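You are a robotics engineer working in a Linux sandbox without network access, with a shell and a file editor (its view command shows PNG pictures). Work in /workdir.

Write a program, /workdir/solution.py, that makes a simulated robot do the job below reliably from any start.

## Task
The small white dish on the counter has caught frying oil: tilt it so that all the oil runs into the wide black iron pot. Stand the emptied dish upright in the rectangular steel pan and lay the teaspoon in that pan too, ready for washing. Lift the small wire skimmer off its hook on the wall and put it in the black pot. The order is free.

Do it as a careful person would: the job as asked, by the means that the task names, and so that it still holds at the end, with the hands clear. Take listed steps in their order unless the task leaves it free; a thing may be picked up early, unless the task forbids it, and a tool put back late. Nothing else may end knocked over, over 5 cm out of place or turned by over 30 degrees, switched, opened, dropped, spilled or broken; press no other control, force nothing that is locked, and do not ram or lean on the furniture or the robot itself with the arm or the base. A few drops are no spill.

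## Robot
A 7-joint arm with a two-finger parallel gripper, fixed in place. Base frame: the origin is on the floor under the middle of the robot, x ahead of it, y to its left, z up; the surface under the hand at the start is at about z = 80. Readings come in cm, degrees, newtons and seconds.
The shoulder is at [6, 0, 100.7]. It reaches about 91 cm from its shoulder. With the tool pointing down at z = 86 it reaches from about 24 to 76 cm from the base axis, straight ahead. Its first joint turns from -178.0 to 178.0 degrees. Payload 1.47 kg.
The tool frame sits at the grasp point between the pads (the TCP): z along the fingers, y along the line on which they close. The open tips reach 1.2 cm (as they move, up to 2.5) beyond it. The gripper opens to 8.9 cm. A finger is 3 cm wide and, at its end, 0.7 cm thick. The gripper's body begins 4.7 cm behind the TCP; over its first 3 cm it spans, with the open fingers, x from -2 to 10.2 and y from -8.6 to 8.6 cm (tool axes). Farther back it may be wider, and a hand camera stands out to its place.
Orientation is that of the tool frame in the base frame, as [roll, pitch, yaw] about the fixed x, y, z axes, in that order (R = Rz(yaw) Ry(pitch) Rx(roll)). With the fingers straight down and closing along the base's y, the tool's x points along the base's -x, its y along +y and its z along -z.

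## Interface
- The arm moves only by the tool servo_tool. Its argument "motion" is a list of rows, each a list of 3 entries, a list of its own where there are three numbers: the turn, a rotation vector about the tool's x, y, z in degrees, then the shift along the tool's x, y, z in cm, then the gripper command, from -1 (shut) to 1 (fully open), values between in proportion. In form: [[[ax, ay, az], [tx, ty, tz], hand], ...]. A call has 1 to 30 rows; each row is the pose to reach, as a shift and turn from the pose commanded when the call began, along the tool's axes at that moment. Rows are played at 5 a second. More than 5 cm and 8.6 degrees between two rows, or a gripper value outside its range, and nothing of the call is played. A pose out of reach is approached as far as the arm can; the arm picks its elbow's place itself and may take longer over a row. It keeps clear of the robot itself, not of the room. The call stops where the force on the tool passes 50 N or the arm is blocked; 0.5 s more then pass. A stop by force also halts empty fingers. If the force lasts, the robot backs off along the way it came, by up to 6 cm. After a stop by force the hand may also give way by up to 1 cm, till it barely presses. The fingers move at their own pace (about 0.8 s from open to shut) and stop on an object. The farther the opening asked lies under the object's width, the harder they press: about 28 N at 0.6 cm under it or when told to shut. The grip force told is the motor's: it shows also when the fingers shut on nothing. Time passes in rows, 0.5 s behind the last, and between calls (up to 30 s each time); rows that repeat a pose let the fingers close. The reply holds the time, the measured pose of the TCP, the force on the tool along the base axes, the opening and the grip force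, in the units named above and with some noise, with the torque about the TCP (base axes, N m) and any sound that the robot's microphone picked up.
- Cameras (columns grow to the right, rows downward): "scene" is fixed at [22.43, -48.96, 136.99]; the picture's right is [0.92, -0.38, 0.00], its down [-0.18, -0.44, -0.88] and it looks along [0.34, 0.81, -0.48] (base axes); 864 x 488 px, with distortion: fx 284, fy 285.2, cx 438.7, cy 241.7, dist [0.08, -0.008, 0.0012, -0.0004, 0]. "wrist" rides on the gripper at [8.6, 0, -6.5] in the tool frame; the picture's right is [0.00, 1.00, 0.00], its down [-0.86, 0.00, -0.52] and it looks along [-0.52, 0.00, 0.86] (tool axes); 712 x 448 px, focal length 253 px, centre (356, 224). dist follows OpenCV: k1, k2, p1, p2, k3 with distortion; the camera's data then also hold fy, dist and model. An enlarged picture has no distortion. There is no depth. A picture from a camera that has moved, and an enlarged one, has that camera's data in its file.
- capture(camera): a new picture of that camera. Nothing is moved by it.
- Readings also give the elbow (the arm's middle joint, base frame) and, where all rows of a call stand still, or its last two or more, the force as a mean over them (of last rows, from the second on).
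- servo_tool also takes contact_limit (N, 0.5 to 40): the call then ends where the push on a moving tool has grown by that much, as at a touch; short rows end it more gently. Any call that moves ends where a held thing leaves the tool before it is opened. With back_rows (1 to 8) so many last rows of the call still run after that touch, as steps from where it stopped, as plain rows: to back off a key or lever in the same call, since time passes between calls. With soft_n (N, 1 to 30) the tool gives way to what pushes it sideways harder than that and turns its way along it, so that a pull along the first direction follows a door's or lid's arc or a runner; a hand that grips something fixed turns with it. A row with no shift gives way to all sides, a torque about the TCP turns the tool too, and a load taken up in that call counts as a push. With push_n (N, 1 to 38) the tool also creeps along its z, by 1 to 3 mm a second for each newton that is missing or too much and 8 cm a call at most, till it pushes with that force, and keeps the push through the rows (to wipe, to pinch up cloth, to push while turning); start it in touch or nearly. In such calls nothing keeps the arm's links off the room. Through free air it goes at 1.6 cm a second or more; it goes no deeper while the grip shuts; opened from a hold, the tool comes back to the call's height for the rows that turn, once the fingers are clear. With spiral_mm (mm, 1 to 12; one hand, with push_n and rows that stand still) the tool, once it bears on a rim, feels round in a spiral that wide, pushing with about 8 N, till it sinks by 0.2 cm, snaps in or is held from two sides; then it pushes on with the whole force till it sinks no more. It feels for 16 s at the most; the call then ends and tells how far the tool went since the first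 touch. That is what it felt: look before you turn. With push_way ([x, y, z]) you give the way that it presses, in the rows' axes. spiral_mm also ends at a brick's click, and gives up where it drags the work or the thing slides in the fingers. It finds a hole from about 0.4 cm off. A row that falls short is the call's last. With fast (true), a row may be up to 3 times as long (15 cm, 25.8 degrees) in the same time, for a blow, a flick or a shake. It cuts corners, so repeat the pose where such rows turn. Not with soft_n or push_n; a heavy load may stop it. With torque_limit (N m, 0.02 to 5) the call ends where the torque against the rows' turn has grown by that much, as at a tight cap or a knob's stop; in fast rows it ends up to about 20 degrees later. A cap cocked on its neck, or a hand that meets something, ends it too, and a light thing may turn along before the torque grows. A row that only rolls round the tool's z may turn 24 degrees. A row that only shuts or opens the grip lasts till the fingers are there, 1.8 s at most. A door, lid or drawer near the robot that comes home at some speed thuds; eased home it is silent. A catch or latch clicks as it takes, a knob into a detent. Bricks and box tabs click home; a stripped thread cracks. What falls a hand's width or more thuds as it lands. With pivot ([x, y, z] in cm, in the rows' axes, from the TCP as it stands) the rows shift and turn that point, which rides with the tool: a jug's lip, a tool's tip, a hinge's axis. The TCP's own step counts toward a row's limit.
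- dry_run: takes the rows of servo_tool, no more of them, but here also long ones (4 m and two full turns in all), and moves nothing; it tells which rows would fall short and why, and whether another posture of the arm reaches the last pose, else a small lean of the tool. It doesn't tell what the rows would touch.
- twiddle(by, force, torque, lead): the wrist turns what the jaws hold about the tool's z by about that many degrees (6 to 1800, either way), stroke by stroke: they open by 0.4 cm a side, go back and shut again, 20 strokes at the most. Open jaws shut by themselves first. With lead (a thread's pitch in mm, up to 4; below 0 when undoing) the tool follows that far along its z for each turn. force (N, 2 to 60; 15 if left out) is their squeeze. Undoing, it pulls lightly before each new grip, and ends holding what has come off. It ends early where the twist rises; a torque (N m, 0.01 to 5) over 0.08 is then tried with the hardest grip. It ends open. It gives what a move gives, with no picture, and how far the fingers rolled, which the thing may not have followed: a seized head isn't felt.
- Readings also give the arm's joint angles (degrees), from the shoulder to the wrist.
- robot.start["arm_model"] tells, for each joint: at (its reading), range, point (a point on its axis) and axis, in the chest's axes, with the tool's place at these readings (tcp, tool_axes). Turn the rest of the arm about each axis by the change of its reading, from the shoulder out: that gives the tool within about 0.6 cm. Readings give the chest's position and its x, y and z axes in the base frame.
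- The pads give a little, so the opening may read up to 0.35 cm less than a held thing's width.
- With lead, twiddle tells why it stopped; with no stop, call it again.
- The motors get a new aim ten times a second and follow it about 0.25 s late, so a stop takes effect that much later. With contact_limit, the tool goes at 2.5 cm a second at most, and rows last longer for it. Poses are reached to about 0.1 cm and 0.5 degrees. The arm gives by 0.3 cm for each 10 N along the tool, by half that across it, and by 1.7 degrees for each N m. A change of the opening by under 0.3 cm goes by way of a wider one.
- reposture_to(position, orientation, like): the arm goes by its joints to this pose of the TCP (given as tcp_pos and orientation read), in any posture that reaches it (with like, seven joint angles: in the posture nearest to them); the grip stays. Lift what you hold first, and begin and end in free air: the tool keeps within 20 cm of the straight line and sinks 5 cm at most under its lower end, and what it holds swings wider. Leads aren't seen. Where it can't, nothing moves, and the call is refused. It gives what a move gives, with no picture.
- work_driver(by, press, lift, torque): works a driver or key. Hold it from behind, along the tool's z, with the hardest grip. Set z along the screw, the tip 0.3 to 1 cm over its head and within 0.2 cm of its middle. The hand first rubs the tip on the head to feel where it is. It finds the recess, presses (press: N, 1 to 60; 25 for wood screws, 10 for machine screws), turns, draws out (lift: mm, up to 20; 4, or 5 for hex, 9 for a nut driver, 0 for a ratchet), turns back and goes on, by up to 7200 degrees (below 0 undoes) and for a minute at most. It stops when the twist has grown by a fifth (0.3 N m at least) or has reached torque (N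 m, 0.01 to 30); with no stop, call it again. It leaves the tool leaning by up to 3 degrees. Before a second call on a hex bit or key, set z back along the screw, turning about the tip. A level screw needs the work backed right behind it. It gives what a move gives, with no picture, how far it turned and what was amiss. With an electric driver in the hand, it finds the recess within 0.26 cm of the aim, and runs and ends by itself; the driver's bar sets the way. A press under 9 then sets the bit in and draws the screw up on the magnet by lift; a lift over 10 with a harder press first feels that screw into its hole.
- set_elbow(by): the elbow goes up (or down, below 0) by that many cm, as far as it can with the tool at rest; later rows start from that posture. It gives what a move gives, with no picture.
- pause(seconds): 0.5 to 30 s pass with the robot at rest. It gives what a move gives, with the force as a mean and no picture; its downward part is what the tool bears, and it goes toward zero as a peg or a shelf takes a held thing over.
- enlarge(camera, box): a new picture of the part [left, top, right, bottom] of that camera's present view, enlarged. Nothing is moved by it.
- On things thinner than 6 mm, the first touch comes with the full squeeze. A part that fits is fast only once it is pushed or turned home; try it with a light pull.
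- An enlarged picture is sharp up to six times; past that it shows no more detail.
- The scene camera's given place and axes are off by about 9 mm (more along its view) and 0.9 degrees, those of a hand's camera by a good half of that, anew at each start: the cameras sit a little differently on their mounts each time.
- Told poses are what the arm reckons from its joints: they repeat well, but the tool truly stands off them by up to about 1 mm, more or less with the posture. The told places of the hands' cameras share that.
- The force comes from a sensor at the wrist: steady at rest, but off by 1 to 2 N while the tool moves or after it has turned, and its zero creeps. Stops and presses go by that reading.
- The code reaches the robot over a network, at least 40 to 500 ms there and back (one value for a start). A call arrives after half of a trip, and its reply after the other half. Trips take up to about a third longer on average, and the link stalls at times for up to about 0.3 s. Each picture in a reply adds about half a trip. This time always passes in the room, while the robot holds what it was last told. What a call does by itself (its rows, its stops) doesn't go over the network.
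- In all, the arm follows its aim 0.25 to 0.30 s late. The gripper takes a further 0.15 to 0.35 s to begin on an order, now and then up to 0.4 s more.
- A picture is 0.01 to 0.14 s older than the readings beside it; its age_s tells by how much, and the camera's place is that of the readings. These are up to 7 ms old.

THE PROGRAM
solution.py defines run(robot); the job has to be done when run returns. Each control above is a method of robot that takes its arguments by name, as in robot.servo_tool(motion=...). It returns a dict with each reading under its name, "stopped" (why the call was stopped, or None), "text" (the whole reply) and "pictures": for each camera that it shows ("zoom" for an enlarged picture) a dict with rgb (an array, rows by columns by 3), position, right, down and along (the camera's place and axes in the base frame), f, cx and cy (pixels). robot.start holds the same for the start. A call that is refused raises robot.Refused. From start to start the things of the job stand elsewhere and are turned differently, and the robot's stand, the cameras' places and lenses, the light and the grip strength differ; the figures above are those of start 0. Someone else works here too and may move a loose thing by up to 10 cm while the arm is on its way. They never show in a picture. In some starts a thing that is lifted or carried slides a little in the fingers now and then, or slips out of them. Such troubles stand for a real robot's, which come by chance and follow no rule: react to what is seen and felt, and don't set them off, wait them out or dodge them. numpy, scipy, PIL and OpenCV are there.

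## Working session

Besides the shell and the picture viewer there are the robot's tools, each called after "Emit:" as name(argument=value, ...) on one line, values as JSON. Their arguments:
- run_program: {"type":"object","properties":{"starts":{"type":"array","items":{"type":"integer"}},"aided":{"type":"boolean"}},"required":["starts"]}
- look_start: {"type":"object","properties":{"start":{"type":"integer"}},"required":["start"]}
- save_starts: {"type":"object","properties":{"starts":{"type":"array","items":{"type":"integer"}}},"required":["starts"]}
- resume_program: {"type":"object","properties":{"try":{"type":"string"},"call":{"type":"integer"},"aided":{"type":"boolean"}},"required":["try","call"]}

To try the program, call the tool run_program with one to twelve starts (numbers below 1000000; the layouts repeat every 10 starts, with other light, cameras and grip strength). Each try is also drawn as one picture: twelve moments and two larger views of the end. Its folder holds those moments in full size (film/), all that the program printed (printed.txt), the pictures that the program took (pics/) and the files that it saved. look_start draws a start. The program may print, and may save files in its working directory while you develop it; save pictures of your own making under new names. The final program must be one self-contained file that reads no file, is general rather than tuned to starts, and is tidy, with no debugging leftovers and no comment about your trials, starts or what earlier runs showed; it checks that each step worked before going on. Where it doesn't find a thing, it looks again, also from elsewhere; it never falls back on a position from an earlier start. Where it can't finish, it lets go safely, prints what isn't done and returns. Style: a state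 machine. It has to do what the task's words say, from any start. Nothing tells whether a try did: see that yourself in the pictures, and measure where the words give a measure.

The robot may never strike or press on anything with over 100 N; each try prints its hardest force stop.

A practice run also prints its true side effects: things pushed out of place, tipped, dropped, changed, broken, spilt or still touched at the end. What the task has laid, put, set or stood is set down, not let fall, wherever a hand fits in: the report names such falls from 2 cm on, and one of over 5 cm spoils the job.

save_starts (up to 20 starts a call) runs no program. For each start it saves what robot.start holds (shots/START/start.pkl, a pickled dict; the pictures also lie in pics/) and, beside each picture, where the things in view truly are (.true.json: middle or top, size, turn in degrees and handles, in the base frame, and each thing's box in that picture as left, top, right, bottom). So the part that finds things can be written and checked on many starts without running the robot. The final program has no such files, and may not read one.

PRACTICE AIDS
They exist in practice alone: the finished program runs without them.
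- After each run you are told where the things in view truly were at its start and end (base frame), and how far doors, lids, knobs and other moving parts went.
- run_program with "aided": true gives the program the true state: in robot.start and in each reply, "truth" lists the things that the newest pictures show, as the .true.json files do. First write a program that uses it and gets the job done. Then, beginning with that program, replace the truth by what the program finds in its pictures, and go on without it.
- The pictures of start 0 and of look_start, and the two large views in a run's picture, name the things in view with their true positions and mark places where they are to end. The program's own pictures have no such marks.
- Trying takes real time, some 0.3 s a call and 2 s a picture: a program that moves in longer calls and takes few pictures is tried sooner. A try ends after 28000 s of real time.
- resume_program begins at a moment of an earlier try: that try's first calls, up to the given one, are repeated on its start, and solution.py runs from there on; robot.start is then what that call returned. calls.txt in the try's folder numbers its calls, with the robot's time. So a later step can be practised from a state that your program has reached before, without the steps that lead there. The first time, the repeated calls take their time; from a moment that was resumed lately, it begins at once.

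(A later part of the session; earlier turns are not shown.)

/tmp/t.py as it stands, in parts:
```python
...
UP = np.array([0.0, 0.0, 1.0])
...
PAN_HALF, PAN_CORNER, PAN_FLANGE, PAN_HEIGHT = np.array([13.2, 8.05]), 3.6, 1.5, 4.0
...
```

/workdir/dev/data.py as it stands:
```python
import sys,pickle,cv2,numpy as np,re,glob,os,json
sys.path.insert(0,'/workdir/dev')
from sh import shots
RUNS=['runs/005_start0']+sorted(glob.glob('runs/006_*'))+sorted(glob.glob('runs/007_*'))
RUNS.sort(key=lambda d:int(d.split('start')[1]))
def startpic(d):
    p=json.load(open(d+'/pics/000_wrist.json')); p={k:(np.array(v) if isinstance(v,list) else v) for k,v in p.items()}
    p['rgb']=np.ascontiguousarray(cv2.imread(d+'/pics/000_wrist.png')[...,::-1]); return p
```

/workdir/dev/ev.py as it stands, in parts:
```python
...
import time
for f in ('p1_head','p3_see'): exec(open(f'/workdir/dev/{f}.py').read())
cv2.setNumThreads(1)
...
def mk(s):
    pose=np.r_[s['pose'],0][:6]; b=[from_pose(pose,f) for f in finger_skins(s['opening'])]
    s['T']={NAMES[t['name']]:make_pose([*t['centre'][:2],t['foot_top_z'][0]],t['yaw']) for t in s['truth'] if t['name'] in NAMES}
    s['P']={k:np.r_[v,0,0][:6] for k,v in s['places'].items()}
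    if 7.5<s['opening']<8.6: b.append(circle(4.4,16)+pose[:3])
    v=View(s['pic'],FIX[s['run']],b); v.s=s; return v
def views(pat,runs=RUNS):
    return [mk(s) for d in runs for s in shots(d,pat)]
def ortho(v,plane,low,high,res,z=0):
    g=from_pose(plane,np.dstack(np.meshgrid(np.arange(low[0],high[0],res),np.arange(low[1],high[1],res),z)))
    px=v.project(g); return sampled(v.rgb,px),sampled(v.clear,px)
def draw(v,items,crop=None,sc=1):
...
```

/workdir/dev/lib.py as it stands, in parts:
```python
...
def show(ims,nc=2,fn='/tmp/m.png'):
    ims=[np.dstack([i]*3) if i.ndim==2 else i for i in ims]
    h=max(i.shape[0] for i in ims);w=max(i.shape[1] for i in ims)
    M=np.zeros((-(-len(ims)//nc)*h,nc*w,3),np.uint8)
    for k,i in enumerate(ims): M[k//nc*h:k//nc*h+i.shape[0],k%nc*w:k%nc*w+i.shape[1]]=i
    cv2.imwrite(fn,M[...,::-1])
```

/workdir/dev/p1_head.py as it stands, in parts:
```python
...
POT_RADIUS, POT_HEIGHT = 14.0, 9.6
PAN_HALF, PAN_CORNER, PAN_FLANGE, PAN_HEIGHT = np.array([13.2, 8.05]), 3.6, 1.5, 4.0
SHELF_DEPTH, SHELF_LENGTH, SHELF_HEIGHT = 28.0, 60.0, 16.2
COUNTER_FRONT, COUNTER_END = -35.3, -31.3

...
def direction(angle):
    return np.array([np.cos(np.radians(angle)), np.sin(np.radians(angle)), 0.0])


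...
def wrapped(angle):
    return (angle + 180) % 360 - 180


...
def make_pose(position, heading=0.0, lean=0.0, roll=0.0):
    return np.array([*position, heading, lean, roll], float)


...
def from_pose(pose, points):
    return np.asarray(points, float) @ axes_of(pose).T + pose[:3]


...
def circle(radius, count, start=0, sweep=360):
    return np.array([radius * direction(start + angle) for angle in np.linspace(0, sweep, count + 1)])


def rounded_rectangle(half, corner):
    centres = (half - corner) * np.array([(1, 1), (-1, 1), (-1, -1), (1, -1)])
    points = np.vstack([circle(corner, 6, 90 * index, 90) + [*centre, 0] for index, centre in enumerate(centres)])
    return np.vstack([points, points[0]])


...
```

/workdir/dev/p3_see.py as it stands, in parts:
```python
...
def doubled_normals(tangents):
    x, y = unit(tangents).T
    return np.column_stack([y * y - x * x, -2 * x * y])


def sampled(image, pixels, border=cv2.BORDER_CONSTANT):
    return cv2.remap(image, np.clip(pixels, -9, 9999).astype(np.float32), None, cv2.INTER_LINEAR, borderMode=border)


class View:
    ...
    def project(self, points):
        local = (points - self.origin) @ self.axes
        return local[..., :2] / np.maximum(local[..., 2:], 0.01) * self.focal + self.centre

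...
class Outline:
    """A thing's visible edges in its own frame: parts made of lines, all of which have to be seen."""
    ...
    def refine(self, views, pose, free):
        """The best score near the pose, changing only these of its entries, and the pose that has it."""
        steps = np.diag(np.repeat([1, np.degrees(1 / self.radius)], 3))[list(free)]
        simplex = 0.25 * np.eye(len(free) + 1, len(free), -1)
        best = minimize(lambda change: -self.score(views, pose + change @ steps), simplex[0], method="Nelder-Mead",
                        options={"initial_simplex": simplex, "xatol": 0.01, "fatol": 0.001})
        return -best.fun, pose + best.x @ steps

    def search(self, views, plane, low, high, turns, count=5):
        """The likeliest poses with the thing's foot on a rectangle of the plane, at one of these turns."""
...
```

View /tmp/m.png

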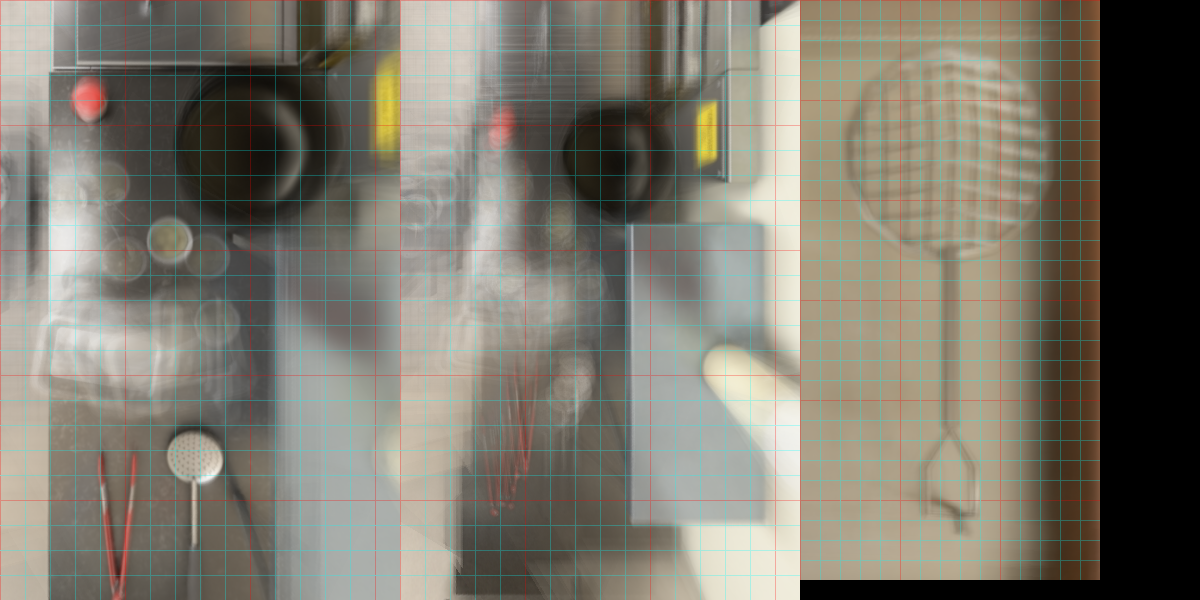

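```bash
cd /workdir && cat > /tmp/b.py <<'EOF'
exec(open('/workdir/dev/ev.py').read())
def scan(V,name,mkline,A,B,top=4,pl=None,sp=1):
    S=np.zeros((len(A),len(B)))
    Os=[Outline(sp,[mkline(a,b)]) for a in A for b in B]; idx=np.concatenate([[k]*len(o.points) for k,o in enumerate(Os)])
    P=np.vstack([o.points for o in Os]);T=np.vstack([o.tangents for o in Os]); su=0;se=0
    for v in V:
        p=pl(v) if pl else v.s['P'][name]; px,on=v.project(from_pose(p,[P,P+.05*T]))
        e=np.vstack([sampled(v.edges,px[None,i:i+30000])[0] for i in range(0,len(px),30000)])
        su=su+np.bincount(idx,(e[:,:2]*doubled_normals(on-px)).sum(1)); se=se+np.bincount(idx,e[:,2])
    S=(su/np.maximum(se,1)).reshape(len(A),len(B)).astype(np.float32)
    pk=sorted(np.argwhere(S==cv2.dilate(S,np.ones((5,5)))),key=lambda q:-S[tuple(q)])[:top]
    return [(round(float(A[i]),2),round(float(B[j]),2),round(float(S[i,j]),2)) for i,j in pk]
ar=np.arange
if __name__=='__main__':
  V=views('survey|look (dish|spoon|pot)',RUNS[1:])
  print('shelf front',scan(V,'kitchen',lambda a,b:[(a,2,b),(a,58,b)],ar(-1,3,.1),ar(13,18,.1),sp=3))
  print('shelf side',scan(V,'kitchen',lambda a,b:[(3,a,b),(26,a,b)],ar(-2,2,.1),ar(13,18,.1),sp=2))
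  print('shelf far',scan(V,'kitchen',lambda a,b:[(3,a,b),(26,a,b)],ar(58,62,.1),ar(13,18,.1),sp=2))
  print('shelf back',scan(V,'kitchen',lambda a,b:[(a,2,b),(a,20,b)],ar(26,30,.1),ar(13,18,.1),sp=2))
  print('counter front',scan(V,'kitchen',lambda a,b:[(a,-30,b),(a,58,b)],ar(-37,-33,.1),ar(-1,1.1,.1),sp=3))
  print('counter end',scan(V,'kitchen',lambda a,b:[(-34,a,b),(-5,a,b)],ar(-34,-29,.1),ar(-1,3,.1),sp=2))
  print('sill',scan(V,'kitchen',lambda a,b:[(a,-40,b),(a,10,b)],ar(25,33,.2),ar(28,40,.2),sp=3,top=6))
  print('dish',scan([v for v in V if re.search('survey|dish',v.s['tag'])],'dish',lambda a,b:circle(a,60)+b*UP,ar(3,4.6,.05),ar(1.5,3.5,.1)))
  print('pot',scan(V,'pot',lambda a,b:circle(a,60)+b*UP,ar(13,14.6,.05),ar(8.5,10.5,.1),sp=2))
  print('pan',scan(V,'pan',lambda a,b:rounded_rectangle(PAN_HALF+a,max(.5,PAN_CORNER+a))+b*UP,ar(-4,.5,.1),ar(0,4.5,.1),sp=2,top=6))
  print('pan corner',scan(V,'pan',lambda a,b:rounded_rectangle(PAN_HALF+[a,0],b)+3.9*UP,ar(-.3,.3,.05),ar(2.5,4.5,.1),sp=1,top=2))
EOF
python3 /tmp/b.py
cat > /tmp/a.py <<'EOF'
exec(open('/workdir/dev/ev.py').read())
V=views('above spoon',RUNS[1:])
ims=[gridlines(ortho(v,v.s['P']['spoon'],(-8,-2.5),(8,2.5),1/30,.9)[0],30) for v in V[:18]]
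show(ims,3)
EOF
python3 /tmp/a.py
```

```text
shelf front [(0.6, 17.1, 0.6), (0.6, 15.5, 0.49), (2.9, 13.2, 0.34), (0.7, 13.0, 0.09)]
shelf side [(-0.4, 17.2, 0.42), (-0.5, 16.0, 0.34), (0.9, 14.8, 0.09), (-1.5, 15.7, -0.02)]
shelf far [(58.0, 17.0, 0.57), (61.6, 15.3, 0.31), (61.9, 13.6, 0.08), (60.6, 17.7, 0.01)]
shelf back [(26.9, 16.9, 0.6), (26.6, 17.1, 0.59), (27.3, 16.6, 0.59), (27.7, 16.3, 0.58)]
counter front [(-35.4, -0.1, 0.58), (-37.0, -0.0, 0.08), (-37.0, 1.0, 0.07), (-36.3, 0.8, 0.06)]
counter end [(-31.6, 1.1, 0.62), (-32.2, 1.0, 0.5), (-32.5, -1.0, 0.46), (-31.4, -0.3, 0.42)]
sill [(27.2, 28.2, 0.72), (29.0, 28.8, 0.59), (29.0, 31.2, 0.57), (30.0, 30.8, 0.56), (32.8, 29.8, 0.54), (28.4, 31.4, 0.54)]
dish [(4.35, 2.8, 0.67), (3.85, 1.5, 0.46)]
pot [(13.8, 9.5, 0.53)]
pan [(0.1, 3.9, 0.63), (-3.0, 0.2, 0.46), (-1.4, 3.9, 0.44), (-2.7, 1.8, 0.38), (-2.3, 0.7, 0.35), (0.4, 0.1, 0.18)]
pan corner [(0.05, 3.4, 0.62)]
```

View /tmp/m.png

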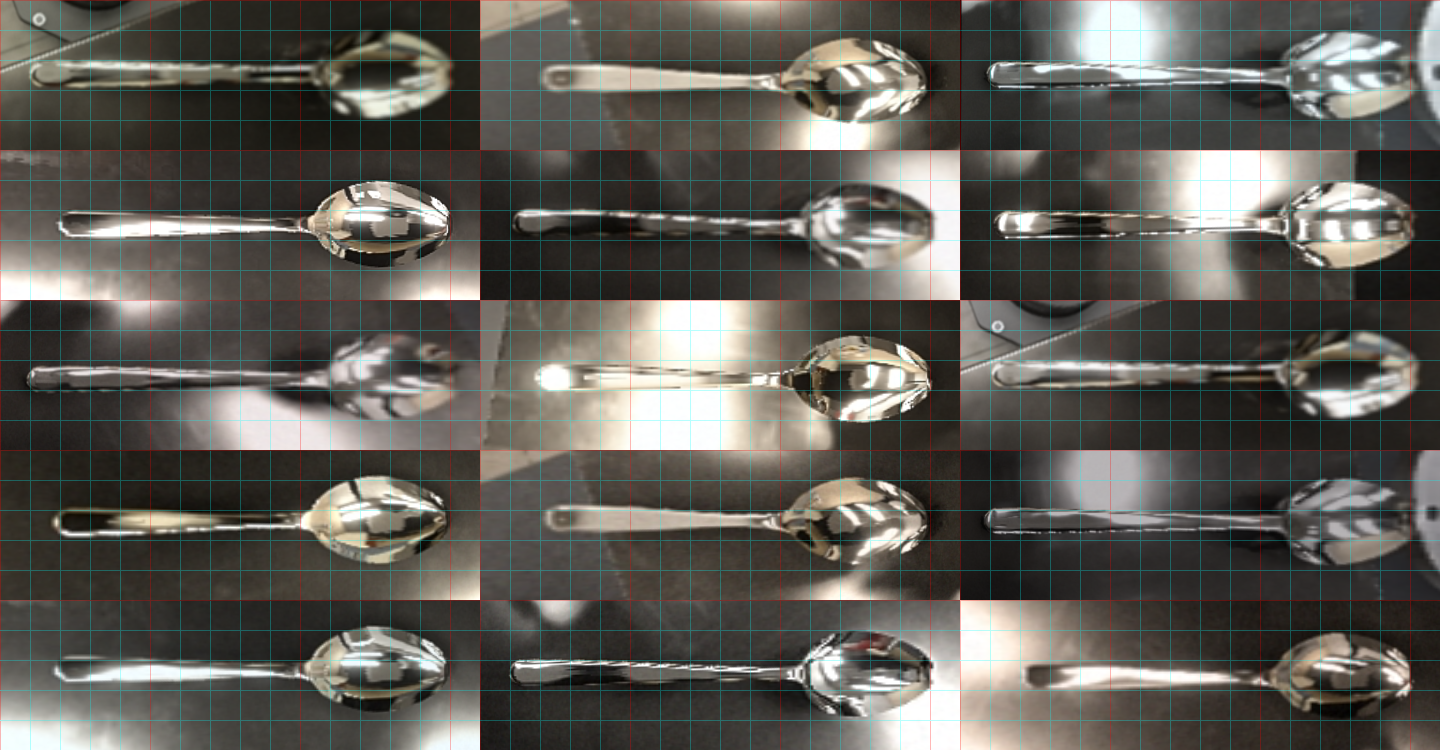

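```bash
cd /workdir && cp /tmp/b.py dev/scan.py && cat > /tmp/c.py <<'EOF'
__name__='x'; exec(open('/tmp/b.py').read())
V=[v for v in views('survey|look (dish|spoon)|above (spoon|dish)',RUNS[1:]) if 'spoon' in v.s['T']]
for x in (-6,-4,-2,0,1.5):
    print(x,[scan(V,'spoon',lambda a,b:[(x-.8,a*s,b-.08),(x+.8,a*s,b+.08)],ar(.1,.7,.05),ar(0,1.7,.1),sp=.3,top=1) for s in (1,-1)])
print('bowl',scan(V,'spoon',lambda a,b:circle(1,40)*[2.3,a,0]+[4.65,0,b],ar(1.2,1.7,.03),ar(.5,1.5,.1),sp=.3,top=1),scan(V,'spoon',lambda a,b:circle(1,40)*[a,1.42,0]+[b,0,.9],ar(2,2.6,.05),ar(4.3,5,.05),sp=.3,top=1))
V=views('above dish',RUNS[1:])
print('dish',scan(V,'dish',lambda a,b:circle(a,60)+b*UP,ar(3.9,4.6,.03),ar(2.4,3.5,.05),sp=.5))
V=views('wall|skimmer (far|near)',RUNS[1:])
pl=lambda v:make_pose(v.s['P']['skimmer'][:3],v.s['P']['kitchen'][3],90)
print('ring r,z',scan(V,'',lambda a,b:circle(a,60)+[5.6,0,b],ar(4.5,5.7,.05),ar(-1.5,1.5,.1),sp=.7,pl=pl))
print('ring r,x',scan(V,'',lambda a,b:circle(a,60)+[b,0,.5],ar(4.5,5.7,.05),ar(5,6.4,.1),sp=.7,pl=pl))
for x in (12,17): print('rod',scan(V,'',lambda a,b:[(x-1,a,b),(x+2,a,b)],ar(-.8,.8,.05),ar(-1.5,1.5,.1),sp=.7,pl=pl,top=2))
V=views('skimmer near',RUNS[1:7])
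show([gridlines(ortho(v,pl(v),(-1,-6),(25,6),1/28,.5)[0],28) for v in V[2:]],2)
print([ (t) for t in V[0].s['truth'] if 'small' in t['name']])
EOF
python3 /tmp/c.py
```

```text
-6 [[(0.35, 0.0, 0.27)], [(0.45, 0.5, 0.31)]]
-4 [[(0.3, 0.0, 0.41)], [(0.3, 0.4, 0.45)]]
-2 [[(0.15, 0.0, 0.44)], [(0.2, 0.7, 0.47)]]
0 [[(0.1, 0.0, 0.46)], [(0.15, 0.8, 0.47)]]
1.5 [[(0.1, 0.3, 0.34)], [(0.15, 0.8, 0.35)]]
bowl [(1.41, 1.0, 0.33)] [(2.3, 4.75, 0.33)]
dish [(4.17, 2.9, 0.47), (4.08, 3.15, 0.45), (4.5, 3.4, 0.06)]
ring r,z [(5.15, -0.2, 0.35)]
ring r,x [(5.05, 5.9, 0.26)]
rod [(-0.25, -0.4, 0.53), (0.5, -0.3, 0.49)]
rod [(-0.25, -0.4, 0.57), (-0.4, 0.9, 0.5)]
[{'name': 'small skimmer', 'centre': [84.1, 15.0, 130.6], 'size': [10.9, 1.6, 24.0], 'yaw': -90.0, 'tilt': 0, 'foot_top_z': [118.6, 142.6]}]
```

View /tmp/m.png

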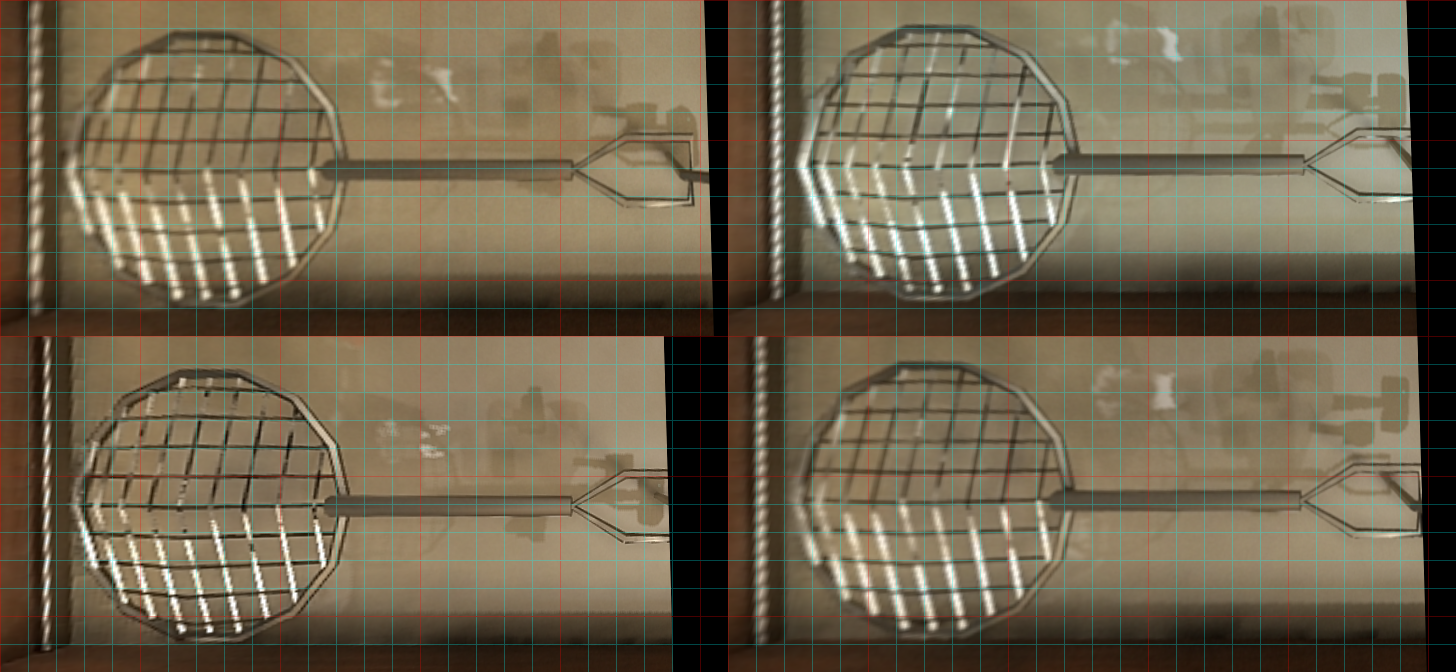

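```bash
cd /workdir && cat > /tmp/c.py <<'EOF'
__name__='x'; exec(open('/tmp/b.py').read())
V=views('wall|skimmer (far|near)',RUNS[1:])
pl=lambda v:make_pose(v.s['P']['skimmer'][:3]+.08*direction(v.s['P']['kitchen'][3]+90),v.s['P']['kitchen'][3],90)
print('ring r,x',scan(V,'',lambda a,b:circle(a,60)+[b,0,-.35],ar(4.5,5.7,.05),ar(5,6.4,.1),sp=.7,pl=pl))
print('loop side',scan(V,'',lambda a,b:[(21.7,a,b),(23.6,a,b)],ar(-1.8,1.8,.05),ar(-1.5,1.5,.1),sp=.4,pl=pl))
for s in (1,-1): print('loop slant',scan(V,'',lambda a,b:[(a,0,-.35),(b,s*1.35,-.35)],ar(18.5,20,.05),ar(20.5,22,.05),sp=.4,pl=pl,top=2))
print('loop top',scan(V,'',lambda a,b:[(a,-1.2,b),(a,1.2,b)],ar(23,24.5,.05),ar(-1.5,1.5,.1),sp=.4,pl=pl))
def avg(V,low,high,res,z):
    A=0;W=0
    for v in V:
        im,m=ortho(v,pl(v),low,high,res,z); A=A+im*m[...,None].astype(float); W=W+m.astype(float)
    return (255*(A/np.maximum(W,1)[...,None]/255)**1.5*1.7).clip(0,255).astype(np.uint8)
W=views('look pot',RUNS[1:5])
show([gridlines(avg([v for v in V if t in v.s['tag']],(-1,-6),(25,6),1/28,-.35),28) for t in ('far','near')]+[cv2.resize(v.rgb[20:230,180:530],None,fx=2,fy=2,interpolation=cv2.INTER_CUBIC) for v in W[:2]],2)
print([ (t) for v in W for t in v.s['truth'] if 'small' in t['name']])
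EOF
python3 /tmp/c.py
```

```text
ring r,x [(5.2, 5.4, 0.35)]
loop side [(0.95, 0.4, 0.48), (1.15, -0.5, 0.45), (1.35, -1.2, 0.45), (-1.25, -0.3, 0.43)]
loop slant [(19.45, 21.9, 0.45), (19.45, 21.45, 0.44)]
loop slant [(19.35, 21.35, 0.43), (18.75, 21.9, 0.37)]
loop top [(23.7, -0.1, 0.18), (23.8, -0.8, 0.16), (23.95, -1.3, 0.16), (23.6, 0.8, 0.14)]
[{'name': 'small skimmer', 'centre': [62.6, -4.7, 84.7], 'size': [10.9, 1.6, 24.0], 'yaw': -95.0, 'tilt': 85, 'foot_top_z': [82.1, 87.3]}, {'name': 'small skimmer', 'centre': [61.1, -2.3, 84.7], 'size': [10.9, 1.6, 24.0], 'yaw': -90.0, 'tilt': 83, 'foot_top_z': [82.1, 87.3]}, {'name': 'small skimmer', 'centre': [61.1, -12.8, 84.9], 'size': [10.9, 1.6, 24.0], 'yaw': -102.0, 'tilt': 82, 'foot_top_z': [82.2, 87.7]}, {'name': 'small skimmer', 'centre': [61.1, -7.6, 84.8], 'size': [10.9, 1.6, 24.0], 'yaw': -98.0, 'tilt': 82, 'foot_top_z': [82.1, 87.6]}]
```

View /tmp/m.png

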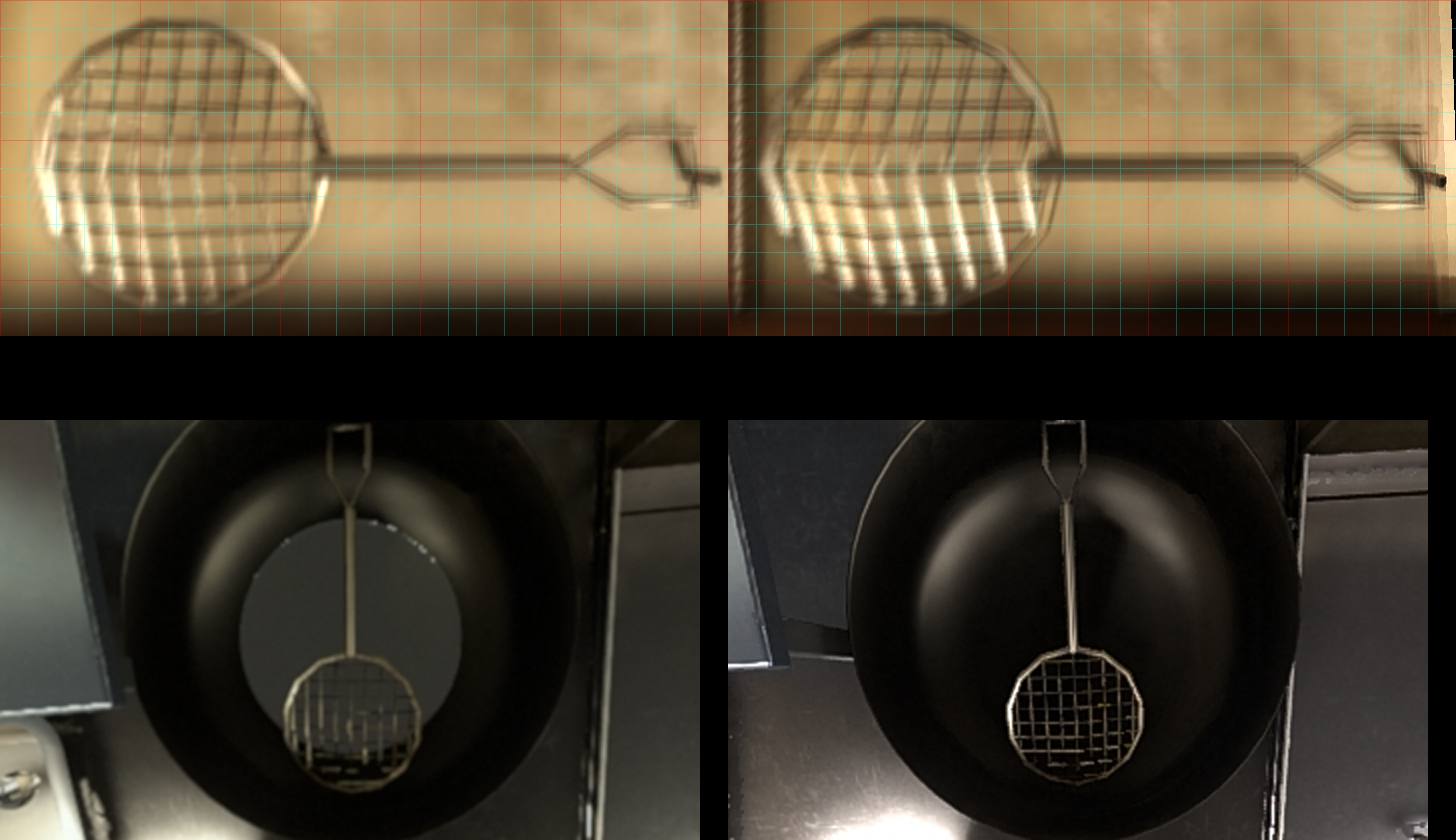

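```bash
cd /workdir && python3 - <<'EOF'
s=open('dev/p1_head.py').read()
s=s.replace("np.array([13.2, 8.05]), 3.6, 1.5, 4.0","np.array([13.25, 8.1]), 3.5, 1.5, 4.0").replace("28.0, 60.0, 16.2","26.2, 58.4, 17.0").replace("-35.3, -31.3","-36.0, -31.2")
open('dev/p1_head.py','w').write(s)
s=open('dev/ev.py').read()
s=s.replace("('p1_head','p3_see')","('p1_head','p3_see','p4_models')").replace("    if 7.5<s","    if len(s['pose'])==5: s['P']['kitchen'][:3]=from_pose(s['P']['kitchen'],[.6,-.4,0])\n    if 7.5<s")
open('dev/ev.py','w').write(s)
EOF
cat > dev/p4_models.py <<'EOF'
def both_sides(*points):
    return [np.array(points), np.array(points) * [1, -1, 1]]


# The kitchen's origin is on the counter under the shelf's front corner on the fryers' side;
# its x runs toward the wall and its y along the shelf.
OUTLINES = {
    "kitchen": Outline(0.7, [[(SHELF_DEPTH, 0, SHELF_HEIGHT), (0, 0, SHELF_HEIGHT)]],
                       [[(0, 0, SHELF_HEIGHT), (0, SHELF_LENGTH, SHELF_HEIGHT)]],
                       [[(0, SHELF_LENGTH, SHELF_HEIGHT), (SHELF_DEPTH, SHELF_LENGTH, SHELF_HEIGHT)]],
                       [[(SHELF_DEPTH, 0, SHELF_HEIGHT), (SHELF_DEPTH, SHELF_LENGTH, SHELF_HEIGHT)]]),
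    "counter": Outline(0.7, [[(COUNTER_FRONT, COUNTER_END, 0), (COUNTER_FRONT, SHELF_LENGTH, 0)]],
                       [[(COUNTER_FRONT, COUNTER_END, 1.1), (0, COUNTER_END, 1.1)]]),
    "dish": Outline(0.25, [circle(4.2, 48) + 2.9 * UP]),
    "pot": Outline(0.5, [circle(13.8, 72) + 9.5 * UP]),
    "pan": Outline(0.5, [rounded_rectangle(PAN_HALF, PAN_CORNER) + 3.9 * UP],
                   [rounded_rectangle(PAN_HALF - PAN_FLANGE, PAN_CORNER - PAN_FLANGE) + 3.9 * UP]),
    "spoon": Outline(0.25, [circle(1, 36) * [2.3, 1.42, 0] + [4.7, 0, 0.95]],
                     both_sides((-7, 0, 0.2), (-6.7, 0.42, 0.2), (-2, 0.3, 0.7), (2.3, 0.22, 1.0))),
    "skimmer": Outline(0.25, [circle(5.2, 48) - [6.5, 0, 0]], both_sides((-1.3, 0.38, 0), (7.3, 0.38, 0)),
                       both_sides((7.3, 0.1, 0), (9.35, 1.4, 0), (11.8, 1.4, 0))),
}


EOF
cat > dev/t_det.py <<'EOF'
exec(open('/workdir/dev/ev.py').read())
from multiprocessing import Pool
np.set_printoptions(precision=2,suppress=True,linewidth=200)
TURNS={'dish':[0],'pot':[0],'pan':range(0,180,4),'spoon':range(0,360,4)}
def one(V,name):
    K=V[0].s['P']['kitchen']; T=V[0].s['P'][name]; O=OUTLINES[name]; t=time.time()
    if name=='kitchen': c=O.search(V,make_pose(80*UP),(10,-70),(90,70),range(-90,91,2))
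    else: c=O.search(V,K,(-38,-32),(20,45),TURNS[name],8)
    r=sorted([O.refine(V,p,(0,1) if name in('dish','pot') else (0,1,3)) for p in c],key=lambda x:-x[0])
    def err(p): 
        a=wrapped(p[3]-T[3]) if name in('spoon','kitchen') else wrapped(2*(p[3]-T[3]))/2 if name=='pan' else 0
        return np.hypot(*(p-T)[:2]),abs(a)
    good=[(s,*err(p)) for s,p in r if err(p)[0]<1 and err(p)[1]<6]; bad=[(s,*err(p)) for s,p in r if not(err(p)[0]<1 and err(p)[1]<6)]
    far=[b for b in bad if b[1]>3]
    return (*(good or [(0,9,9)])[0],*(bad or [(0,0,0)])[0][:2],(far or [(0,)])[0][0],time.time()-t)
def job(a):
    d,name,pat,joint=a; V=views(pat,[d]); V=[v for v in V if name in v.s['P']]
    return [(v[0].s['label'],one(v,name)) for v in ([V] if joint else [[v] for v in V])]
if __name__=='__main__':
  for spec in sys.argv[1:]:
    name,pat,joint=spec.split(':')
    with Pool(2) as P: R=sum(P.map(job,[(d,name,pat,int(joint)) for d in RUNS[1:]]),[])
    A=np.array([r for l,r in R]); print(spec,len(A),'[true,err,yawerr,false,dist,farfalse,t]\n  min',A.min(0),'med',np.median(A,0),'max',A.max(0))
    for l,r in [x for x in R if x[1][0]<x[1][3]+.05 or x[1][1]>.3][:8]: print('    ',l,np.array(r))
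EOF
time python3 dev/t_det.py kitchen:survey:1 dish:survey:1 pot:survey:1 pan:survey:1 spoon:survey:1 'dish:look dish:0' 'dish:above dish:0' 'spoon:look spoon:0' 'spoon:above spoon:0' 'pan:look pan:0' 'pan:over pan:0' 'pot:over pot|look pot:0'
```

```text
kitchen:survey:1 17 [true,err,yawerr,false,dist,farfalse,t]
  min [ 0.43  0.05  0.02  0.2  11.24  0.2   4.6 ] med [ 0.59  0.22  0.04  0.3  52.58  0.3   5.65] max [ 0.68  0.52  0.54  0.48 87.6   0.48  5.92]
     10 #3 survey [ 0.51  0.29  0.1   0.48 78.83  0.48  5.72]
     11 #3 survey [ 0.5   0.41  0.54  0.27 66.22  0.27  4.72]
     14 #3 survey [ 0.43  0.52  0.32  0.3  75.63  0.3   5.7 ]
     15 #3 survey [ 0.61  0.32  0.05  0.25 27.51  0.25  5.61]
dish:survey:1 17 [true,err,yawerr,false,dist,farfalse,t]
  min [ 0.44  0.09  0.    0.34 25.99  0.34  0.46] med [ 0.66  0.19  0.    0.37 40.08  0.37  0.47] max [ 0.76  0.49  0.    0.44 53.6   0.44  0.53]
     2 #3 survey [ 0.44  0.38  0.    0.4  53.54  0.4   0.47]
     9 #3 survey [ 0.62  0.49  0.    0.35 26.22  0.35  0.47]
     12 #3 survey [ 0.48  0.35  0.    0.39 53.59  0.39  0.48]
pot:survey:1 17 [true,err,yawerr,false,dist,farfalse,t]
  min [0.49 0.04 0.   0.14 4.67 0.14 0.4 ] med [0.61 0.21 0.   0.19 6.64 0.19 0.47] max [ 0.65  0.39  0.    0.22 27.53  0.22  0.65]
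     6 #3 survey [0.5  0.39 0.   0.18 8.11 0.18 0.5 ]
     16 #3 survey [ 0.49  0.35  0.    0.14 10.93  0.14  0.44]
pan:survey:1 17 [true,err,yawerr,false,dist,farfalse,t]
  min [0.62 0.05 0.01 0.2  1.46 0.2  0.98] med [0.69 0.15 0.47 0.37 3.02 0.32 1.05] max [ 0.76  0.3   0.74  0.57 32.27  0.46  1.18]
     13 #3 survey [0.68 0.3  0.06 0.37 2.74 0.32 1.18]
spoon:survey:1 17 [true,err,yawerr,false,dist,farfalse,t]
  min [ 0.    0.04  0.05  0.35 12.    0.35  2.77] med [ 0.42  0.18  0.85  0.39 33.91  0.39  3.25] max [ 0.56  9.    9.    0.42 42.48  0.42  4.61]
     2 #3 survey [ 0.41  0.11  0.76  0.36 29.89  0.36  2.77]
     3 #3 survey [ 0.    9.    9.    0.39 42.48  0.39  3.77]
     5 #3 survey [ 0.41  0.06  0.47  0.4  42.42  0.4   3.27]
     7 #3 survey [ 0.    9.    9.    0.38 41.4   0.38  3.75]
     9 #3 survey [ 0.42  0.26  1.21  0.39 21.98  0.39  3.22]
     10 #3 survey [ 0.    9.    9.    0.37 42.08  0.37  4.61]
     12 #3 survey [ 0.45  0.27  0.51  0.42 32.98  0.42  3.35]
     13 #3 survey [ 0.41  0.16  0.3   0.38 35.33  0.38  3.08]
dish:look dish:0 17 [true,err,yawerr,false,dist,farfalse,t]
  min [0.61 0.04 0.   0.29 8.44 0.29 0.12] med [ 0.66  0.15  0.    0.38 33.95  0.38  0.23] max [ 0.8   0.24  0.    0.55 51.69  0.55  0.37]
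dish:above dish:0 17 [true,err,yawerr,false,dist,farfalse,t]
  min [0.58 0.04 0.   0.17 8.26 0.17 0.18] med [ 0.65  0.17  0.    0.36 11.53  0.36  0.21] max [ 0.73  0.58  0.    0.56 28.31  0.56  0.28]
     9 #18 above dish [ 0.58  0.58  0.    0.56 26.13  0.56  0.19]
spoon:look spoon:0 15 [true,err,yawerr,false,dist,farfalse,t]
  min [0.   0.03 0.29 0.33 6.55 0.33 2.  ] med [ 0.43  0.27  3.89  0.4  28.52  0.4   2.62] max [ 0.52  9.    9.    0.48 55.36  0.48  3.56]
     4 #44 look spoon [ 0.    9.    9.    0.41 18.31  0.41  2.83]
     5 #38 look spoon [0.   9.   9.   0.36 7.31 0.36 3.  ]
     7 #44 look spoon [ 0.    9.    9.    0.37 28.52  0.37  3.56]
     10 #44 look spoon [ 0.    9.    9.    0.48 45.23  0.48  2.56]
     12 #45 look spoon [ 0.35  0.2   4.25  0.36 35.28  0.36  2.59]
     14 #44 look spoon [ 0.    9.    9.    0.41 18.21  0.41  3.01]
     15 #44 look spoon [ 0.3   0.33  3.13  0.41 55.36  0.41  2.62]
     16 #44 look spoon [ 0.43  0.38  4.05  0.34 21.86  0.34  2.69]
spoon:above spoon:0 15 [true,err,yawerr,false,dist,farfalse,t]
  min [0.   0.09 0.05 0.31 2.8  0.26 1.89] med [0.44 0.23 0.96 0.39 9.89 0.39 2.59] max [ 0.61  9.    9.    0.43 20.25  0.43  3.06]
     4 #47 above spoon [ 0.42  0.24  1.41  0.41 10.55  0.41  2.94]
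     5 #41 above spoon [ 0.3   0.35  3.18  0.37 11.77  0.37  2.46]
     6 #47 above spoon [ 0.35  0.33  4.42  0.42 12.23  0.42  2.99]
     7 #47 above spoon [0.   9.   9.   0.37 2.8  0.26 2.59]
     8 #47 above spoon [0.   9.   9.   0.37 7.51 0.37 2.07]
     10 #47 above spoon [ 0.    9.    9.    0.31 15.49  0.31  3.06]
     14 #47 above spoon [0.44 0.12 0.45 0.41 9.89 0.41 1.89]
     16 #47 above spoon [ 0.    9.    9.    0.39 11.75  0.39  3.01]
pan:look pan:0 42 [true,err,yawerr,false,dist,farfalse,t]
  min [0.5  0.04 0.01 0.3  1.34 0.3  0.42] med [0.72 0.14 0.38 0.43 4.32 0.4  0.6 ] max [ 0.77  0.35  0.79  0.68 42.36  0.63  0.72]
     4 #57 look pan [0.5  0.35 0.42 0.42 4.35 0.42 0.55]
pan:over pan:0 27 [true,err,yawerr,false,dist,farfalse,t]
  min [0.   0.04 0.04 0.17 1.42 0.17 0.36] med [0.59 0.17 0.42 0.42 7.26 0.4  0.5 ] max [ 0.75  9.    9.    0.58 51.8   0.58  0.7 ]
     4 #60 spoon over pan [ 0.52  0.39  0.73  0.45 51.8   0.45  0.5 ]
     6 #36 dish over pan [0.59 0.6  0.42 0.58 3.58 0.58 0.7 ]
     8 #60 spoon over pan [0.3  0.44 1.67 0.55 1.42 0.41 0.5 ]
     12 #61 spoon over pan [0.6  0.56 0.16 0.5  2.46 0.21 0.37]
     14 #36 dish over pan [0.27 0.25 0.44 0.45 7.42 0.45 0.38]
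     14 #60 spoon over pan [ 0.47  0.73  0.56  0.41 50.17  0.41  0.39]
     19 #39 dish over pan [ 0.    9.    9.    0.22 22.87  0.22  0.53]
     19 #63 spoon over pan [0.45 0.22 0.19 0.41 1.69 0.3  0.5 ]
pot:over pot|look pot:0 48 [true,err,yawerr,false,dist,farfalse,t]
  min [0.   0.02 0.   0.2  1.26 0.2  0.07] med [ 0.63  0.13  0.    0.24 34.59  0.24  0.08] max [ 0.76  9.    9.    0.36 56.95  0.36  0.14]
     7 #97 look pot [ 0.66  0.31  0.    0.22 54.03  0.22  0.08]
     13 #25 dish over pot [0.3  0.83 0.   0.2  5.16 0.2  0.08]
     14 #25 dish over pot [0.3  0.53 0.   0.2  4.78 0.2  0.08]
     16 #25 dish over pot [0.   9.   9.   0.24 1.26 0.22 0.1 ]
real	2m52.949s
user	5m6.193s
sys	0m8.433s
```

```bash
cd /workdir && cat > /tmp/a.py <<'EOF'
exec(open('/workdir/dev/ev.py').read())
V=views('look spoon',RUNS[1:])
def ef(rgb,floor,hp):
    sh=np.sqrt(rgb.astype(np.float32)+10); shades=cv2.GaussianBlur(sh,None,.7)-cv2.GaussianBlur(sh,None,hp)
    right, down = (cv2.Scharr(shades, cv2.CV_32F, *order, scale=1 / 32) for order in ((1, 0), (0, 1)))
    field = np.dstack([(right ** 2 - down ** 2).mean(axis=2), (2 * right * down).mean(axis=2)])
    strength = np.sqrt(np.linalg.norm(field, axis=2))
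    nearby = cv2.GaussianBlur(cv2.dilate(strength, np.ones((5, 5))), None, 1)
    return field / (strength * (nearby + floor) + 1e-9)[..., None]
def col(f):
    h=((np.arctan2(f[...,1],f[...,0])/np.pi+1)*90).astype(np.uint8); v=(np.linalg.norm(f[...,:2],axis=2).clip(0,1)*255).astype(np.uint8)
    return cv2.cvtColor(np.dstack([h,h*0+200,v]),cv2.COLOR_HSV2RGB)
ims=[draw(v,[(OUTLINES['spoon'],v.s['P']['spoon'])],(300,260),2) for v in V]
v=V[2]; c=tuple(map(float,v.project(v.s['P']['spoon'][:3])))
ims+=[cv2.getRectSubPix(x,(300,260),c) for x in (v.rgb,col(v.edges),col(ef(v.rgb,.06,3)),col(ef(v.rgb,.2,3)),col(ef(v.rgb,.5,3)))]
show(ims,5)
EOF
python3 /tmp/a.py
```

```text
(no output)
```

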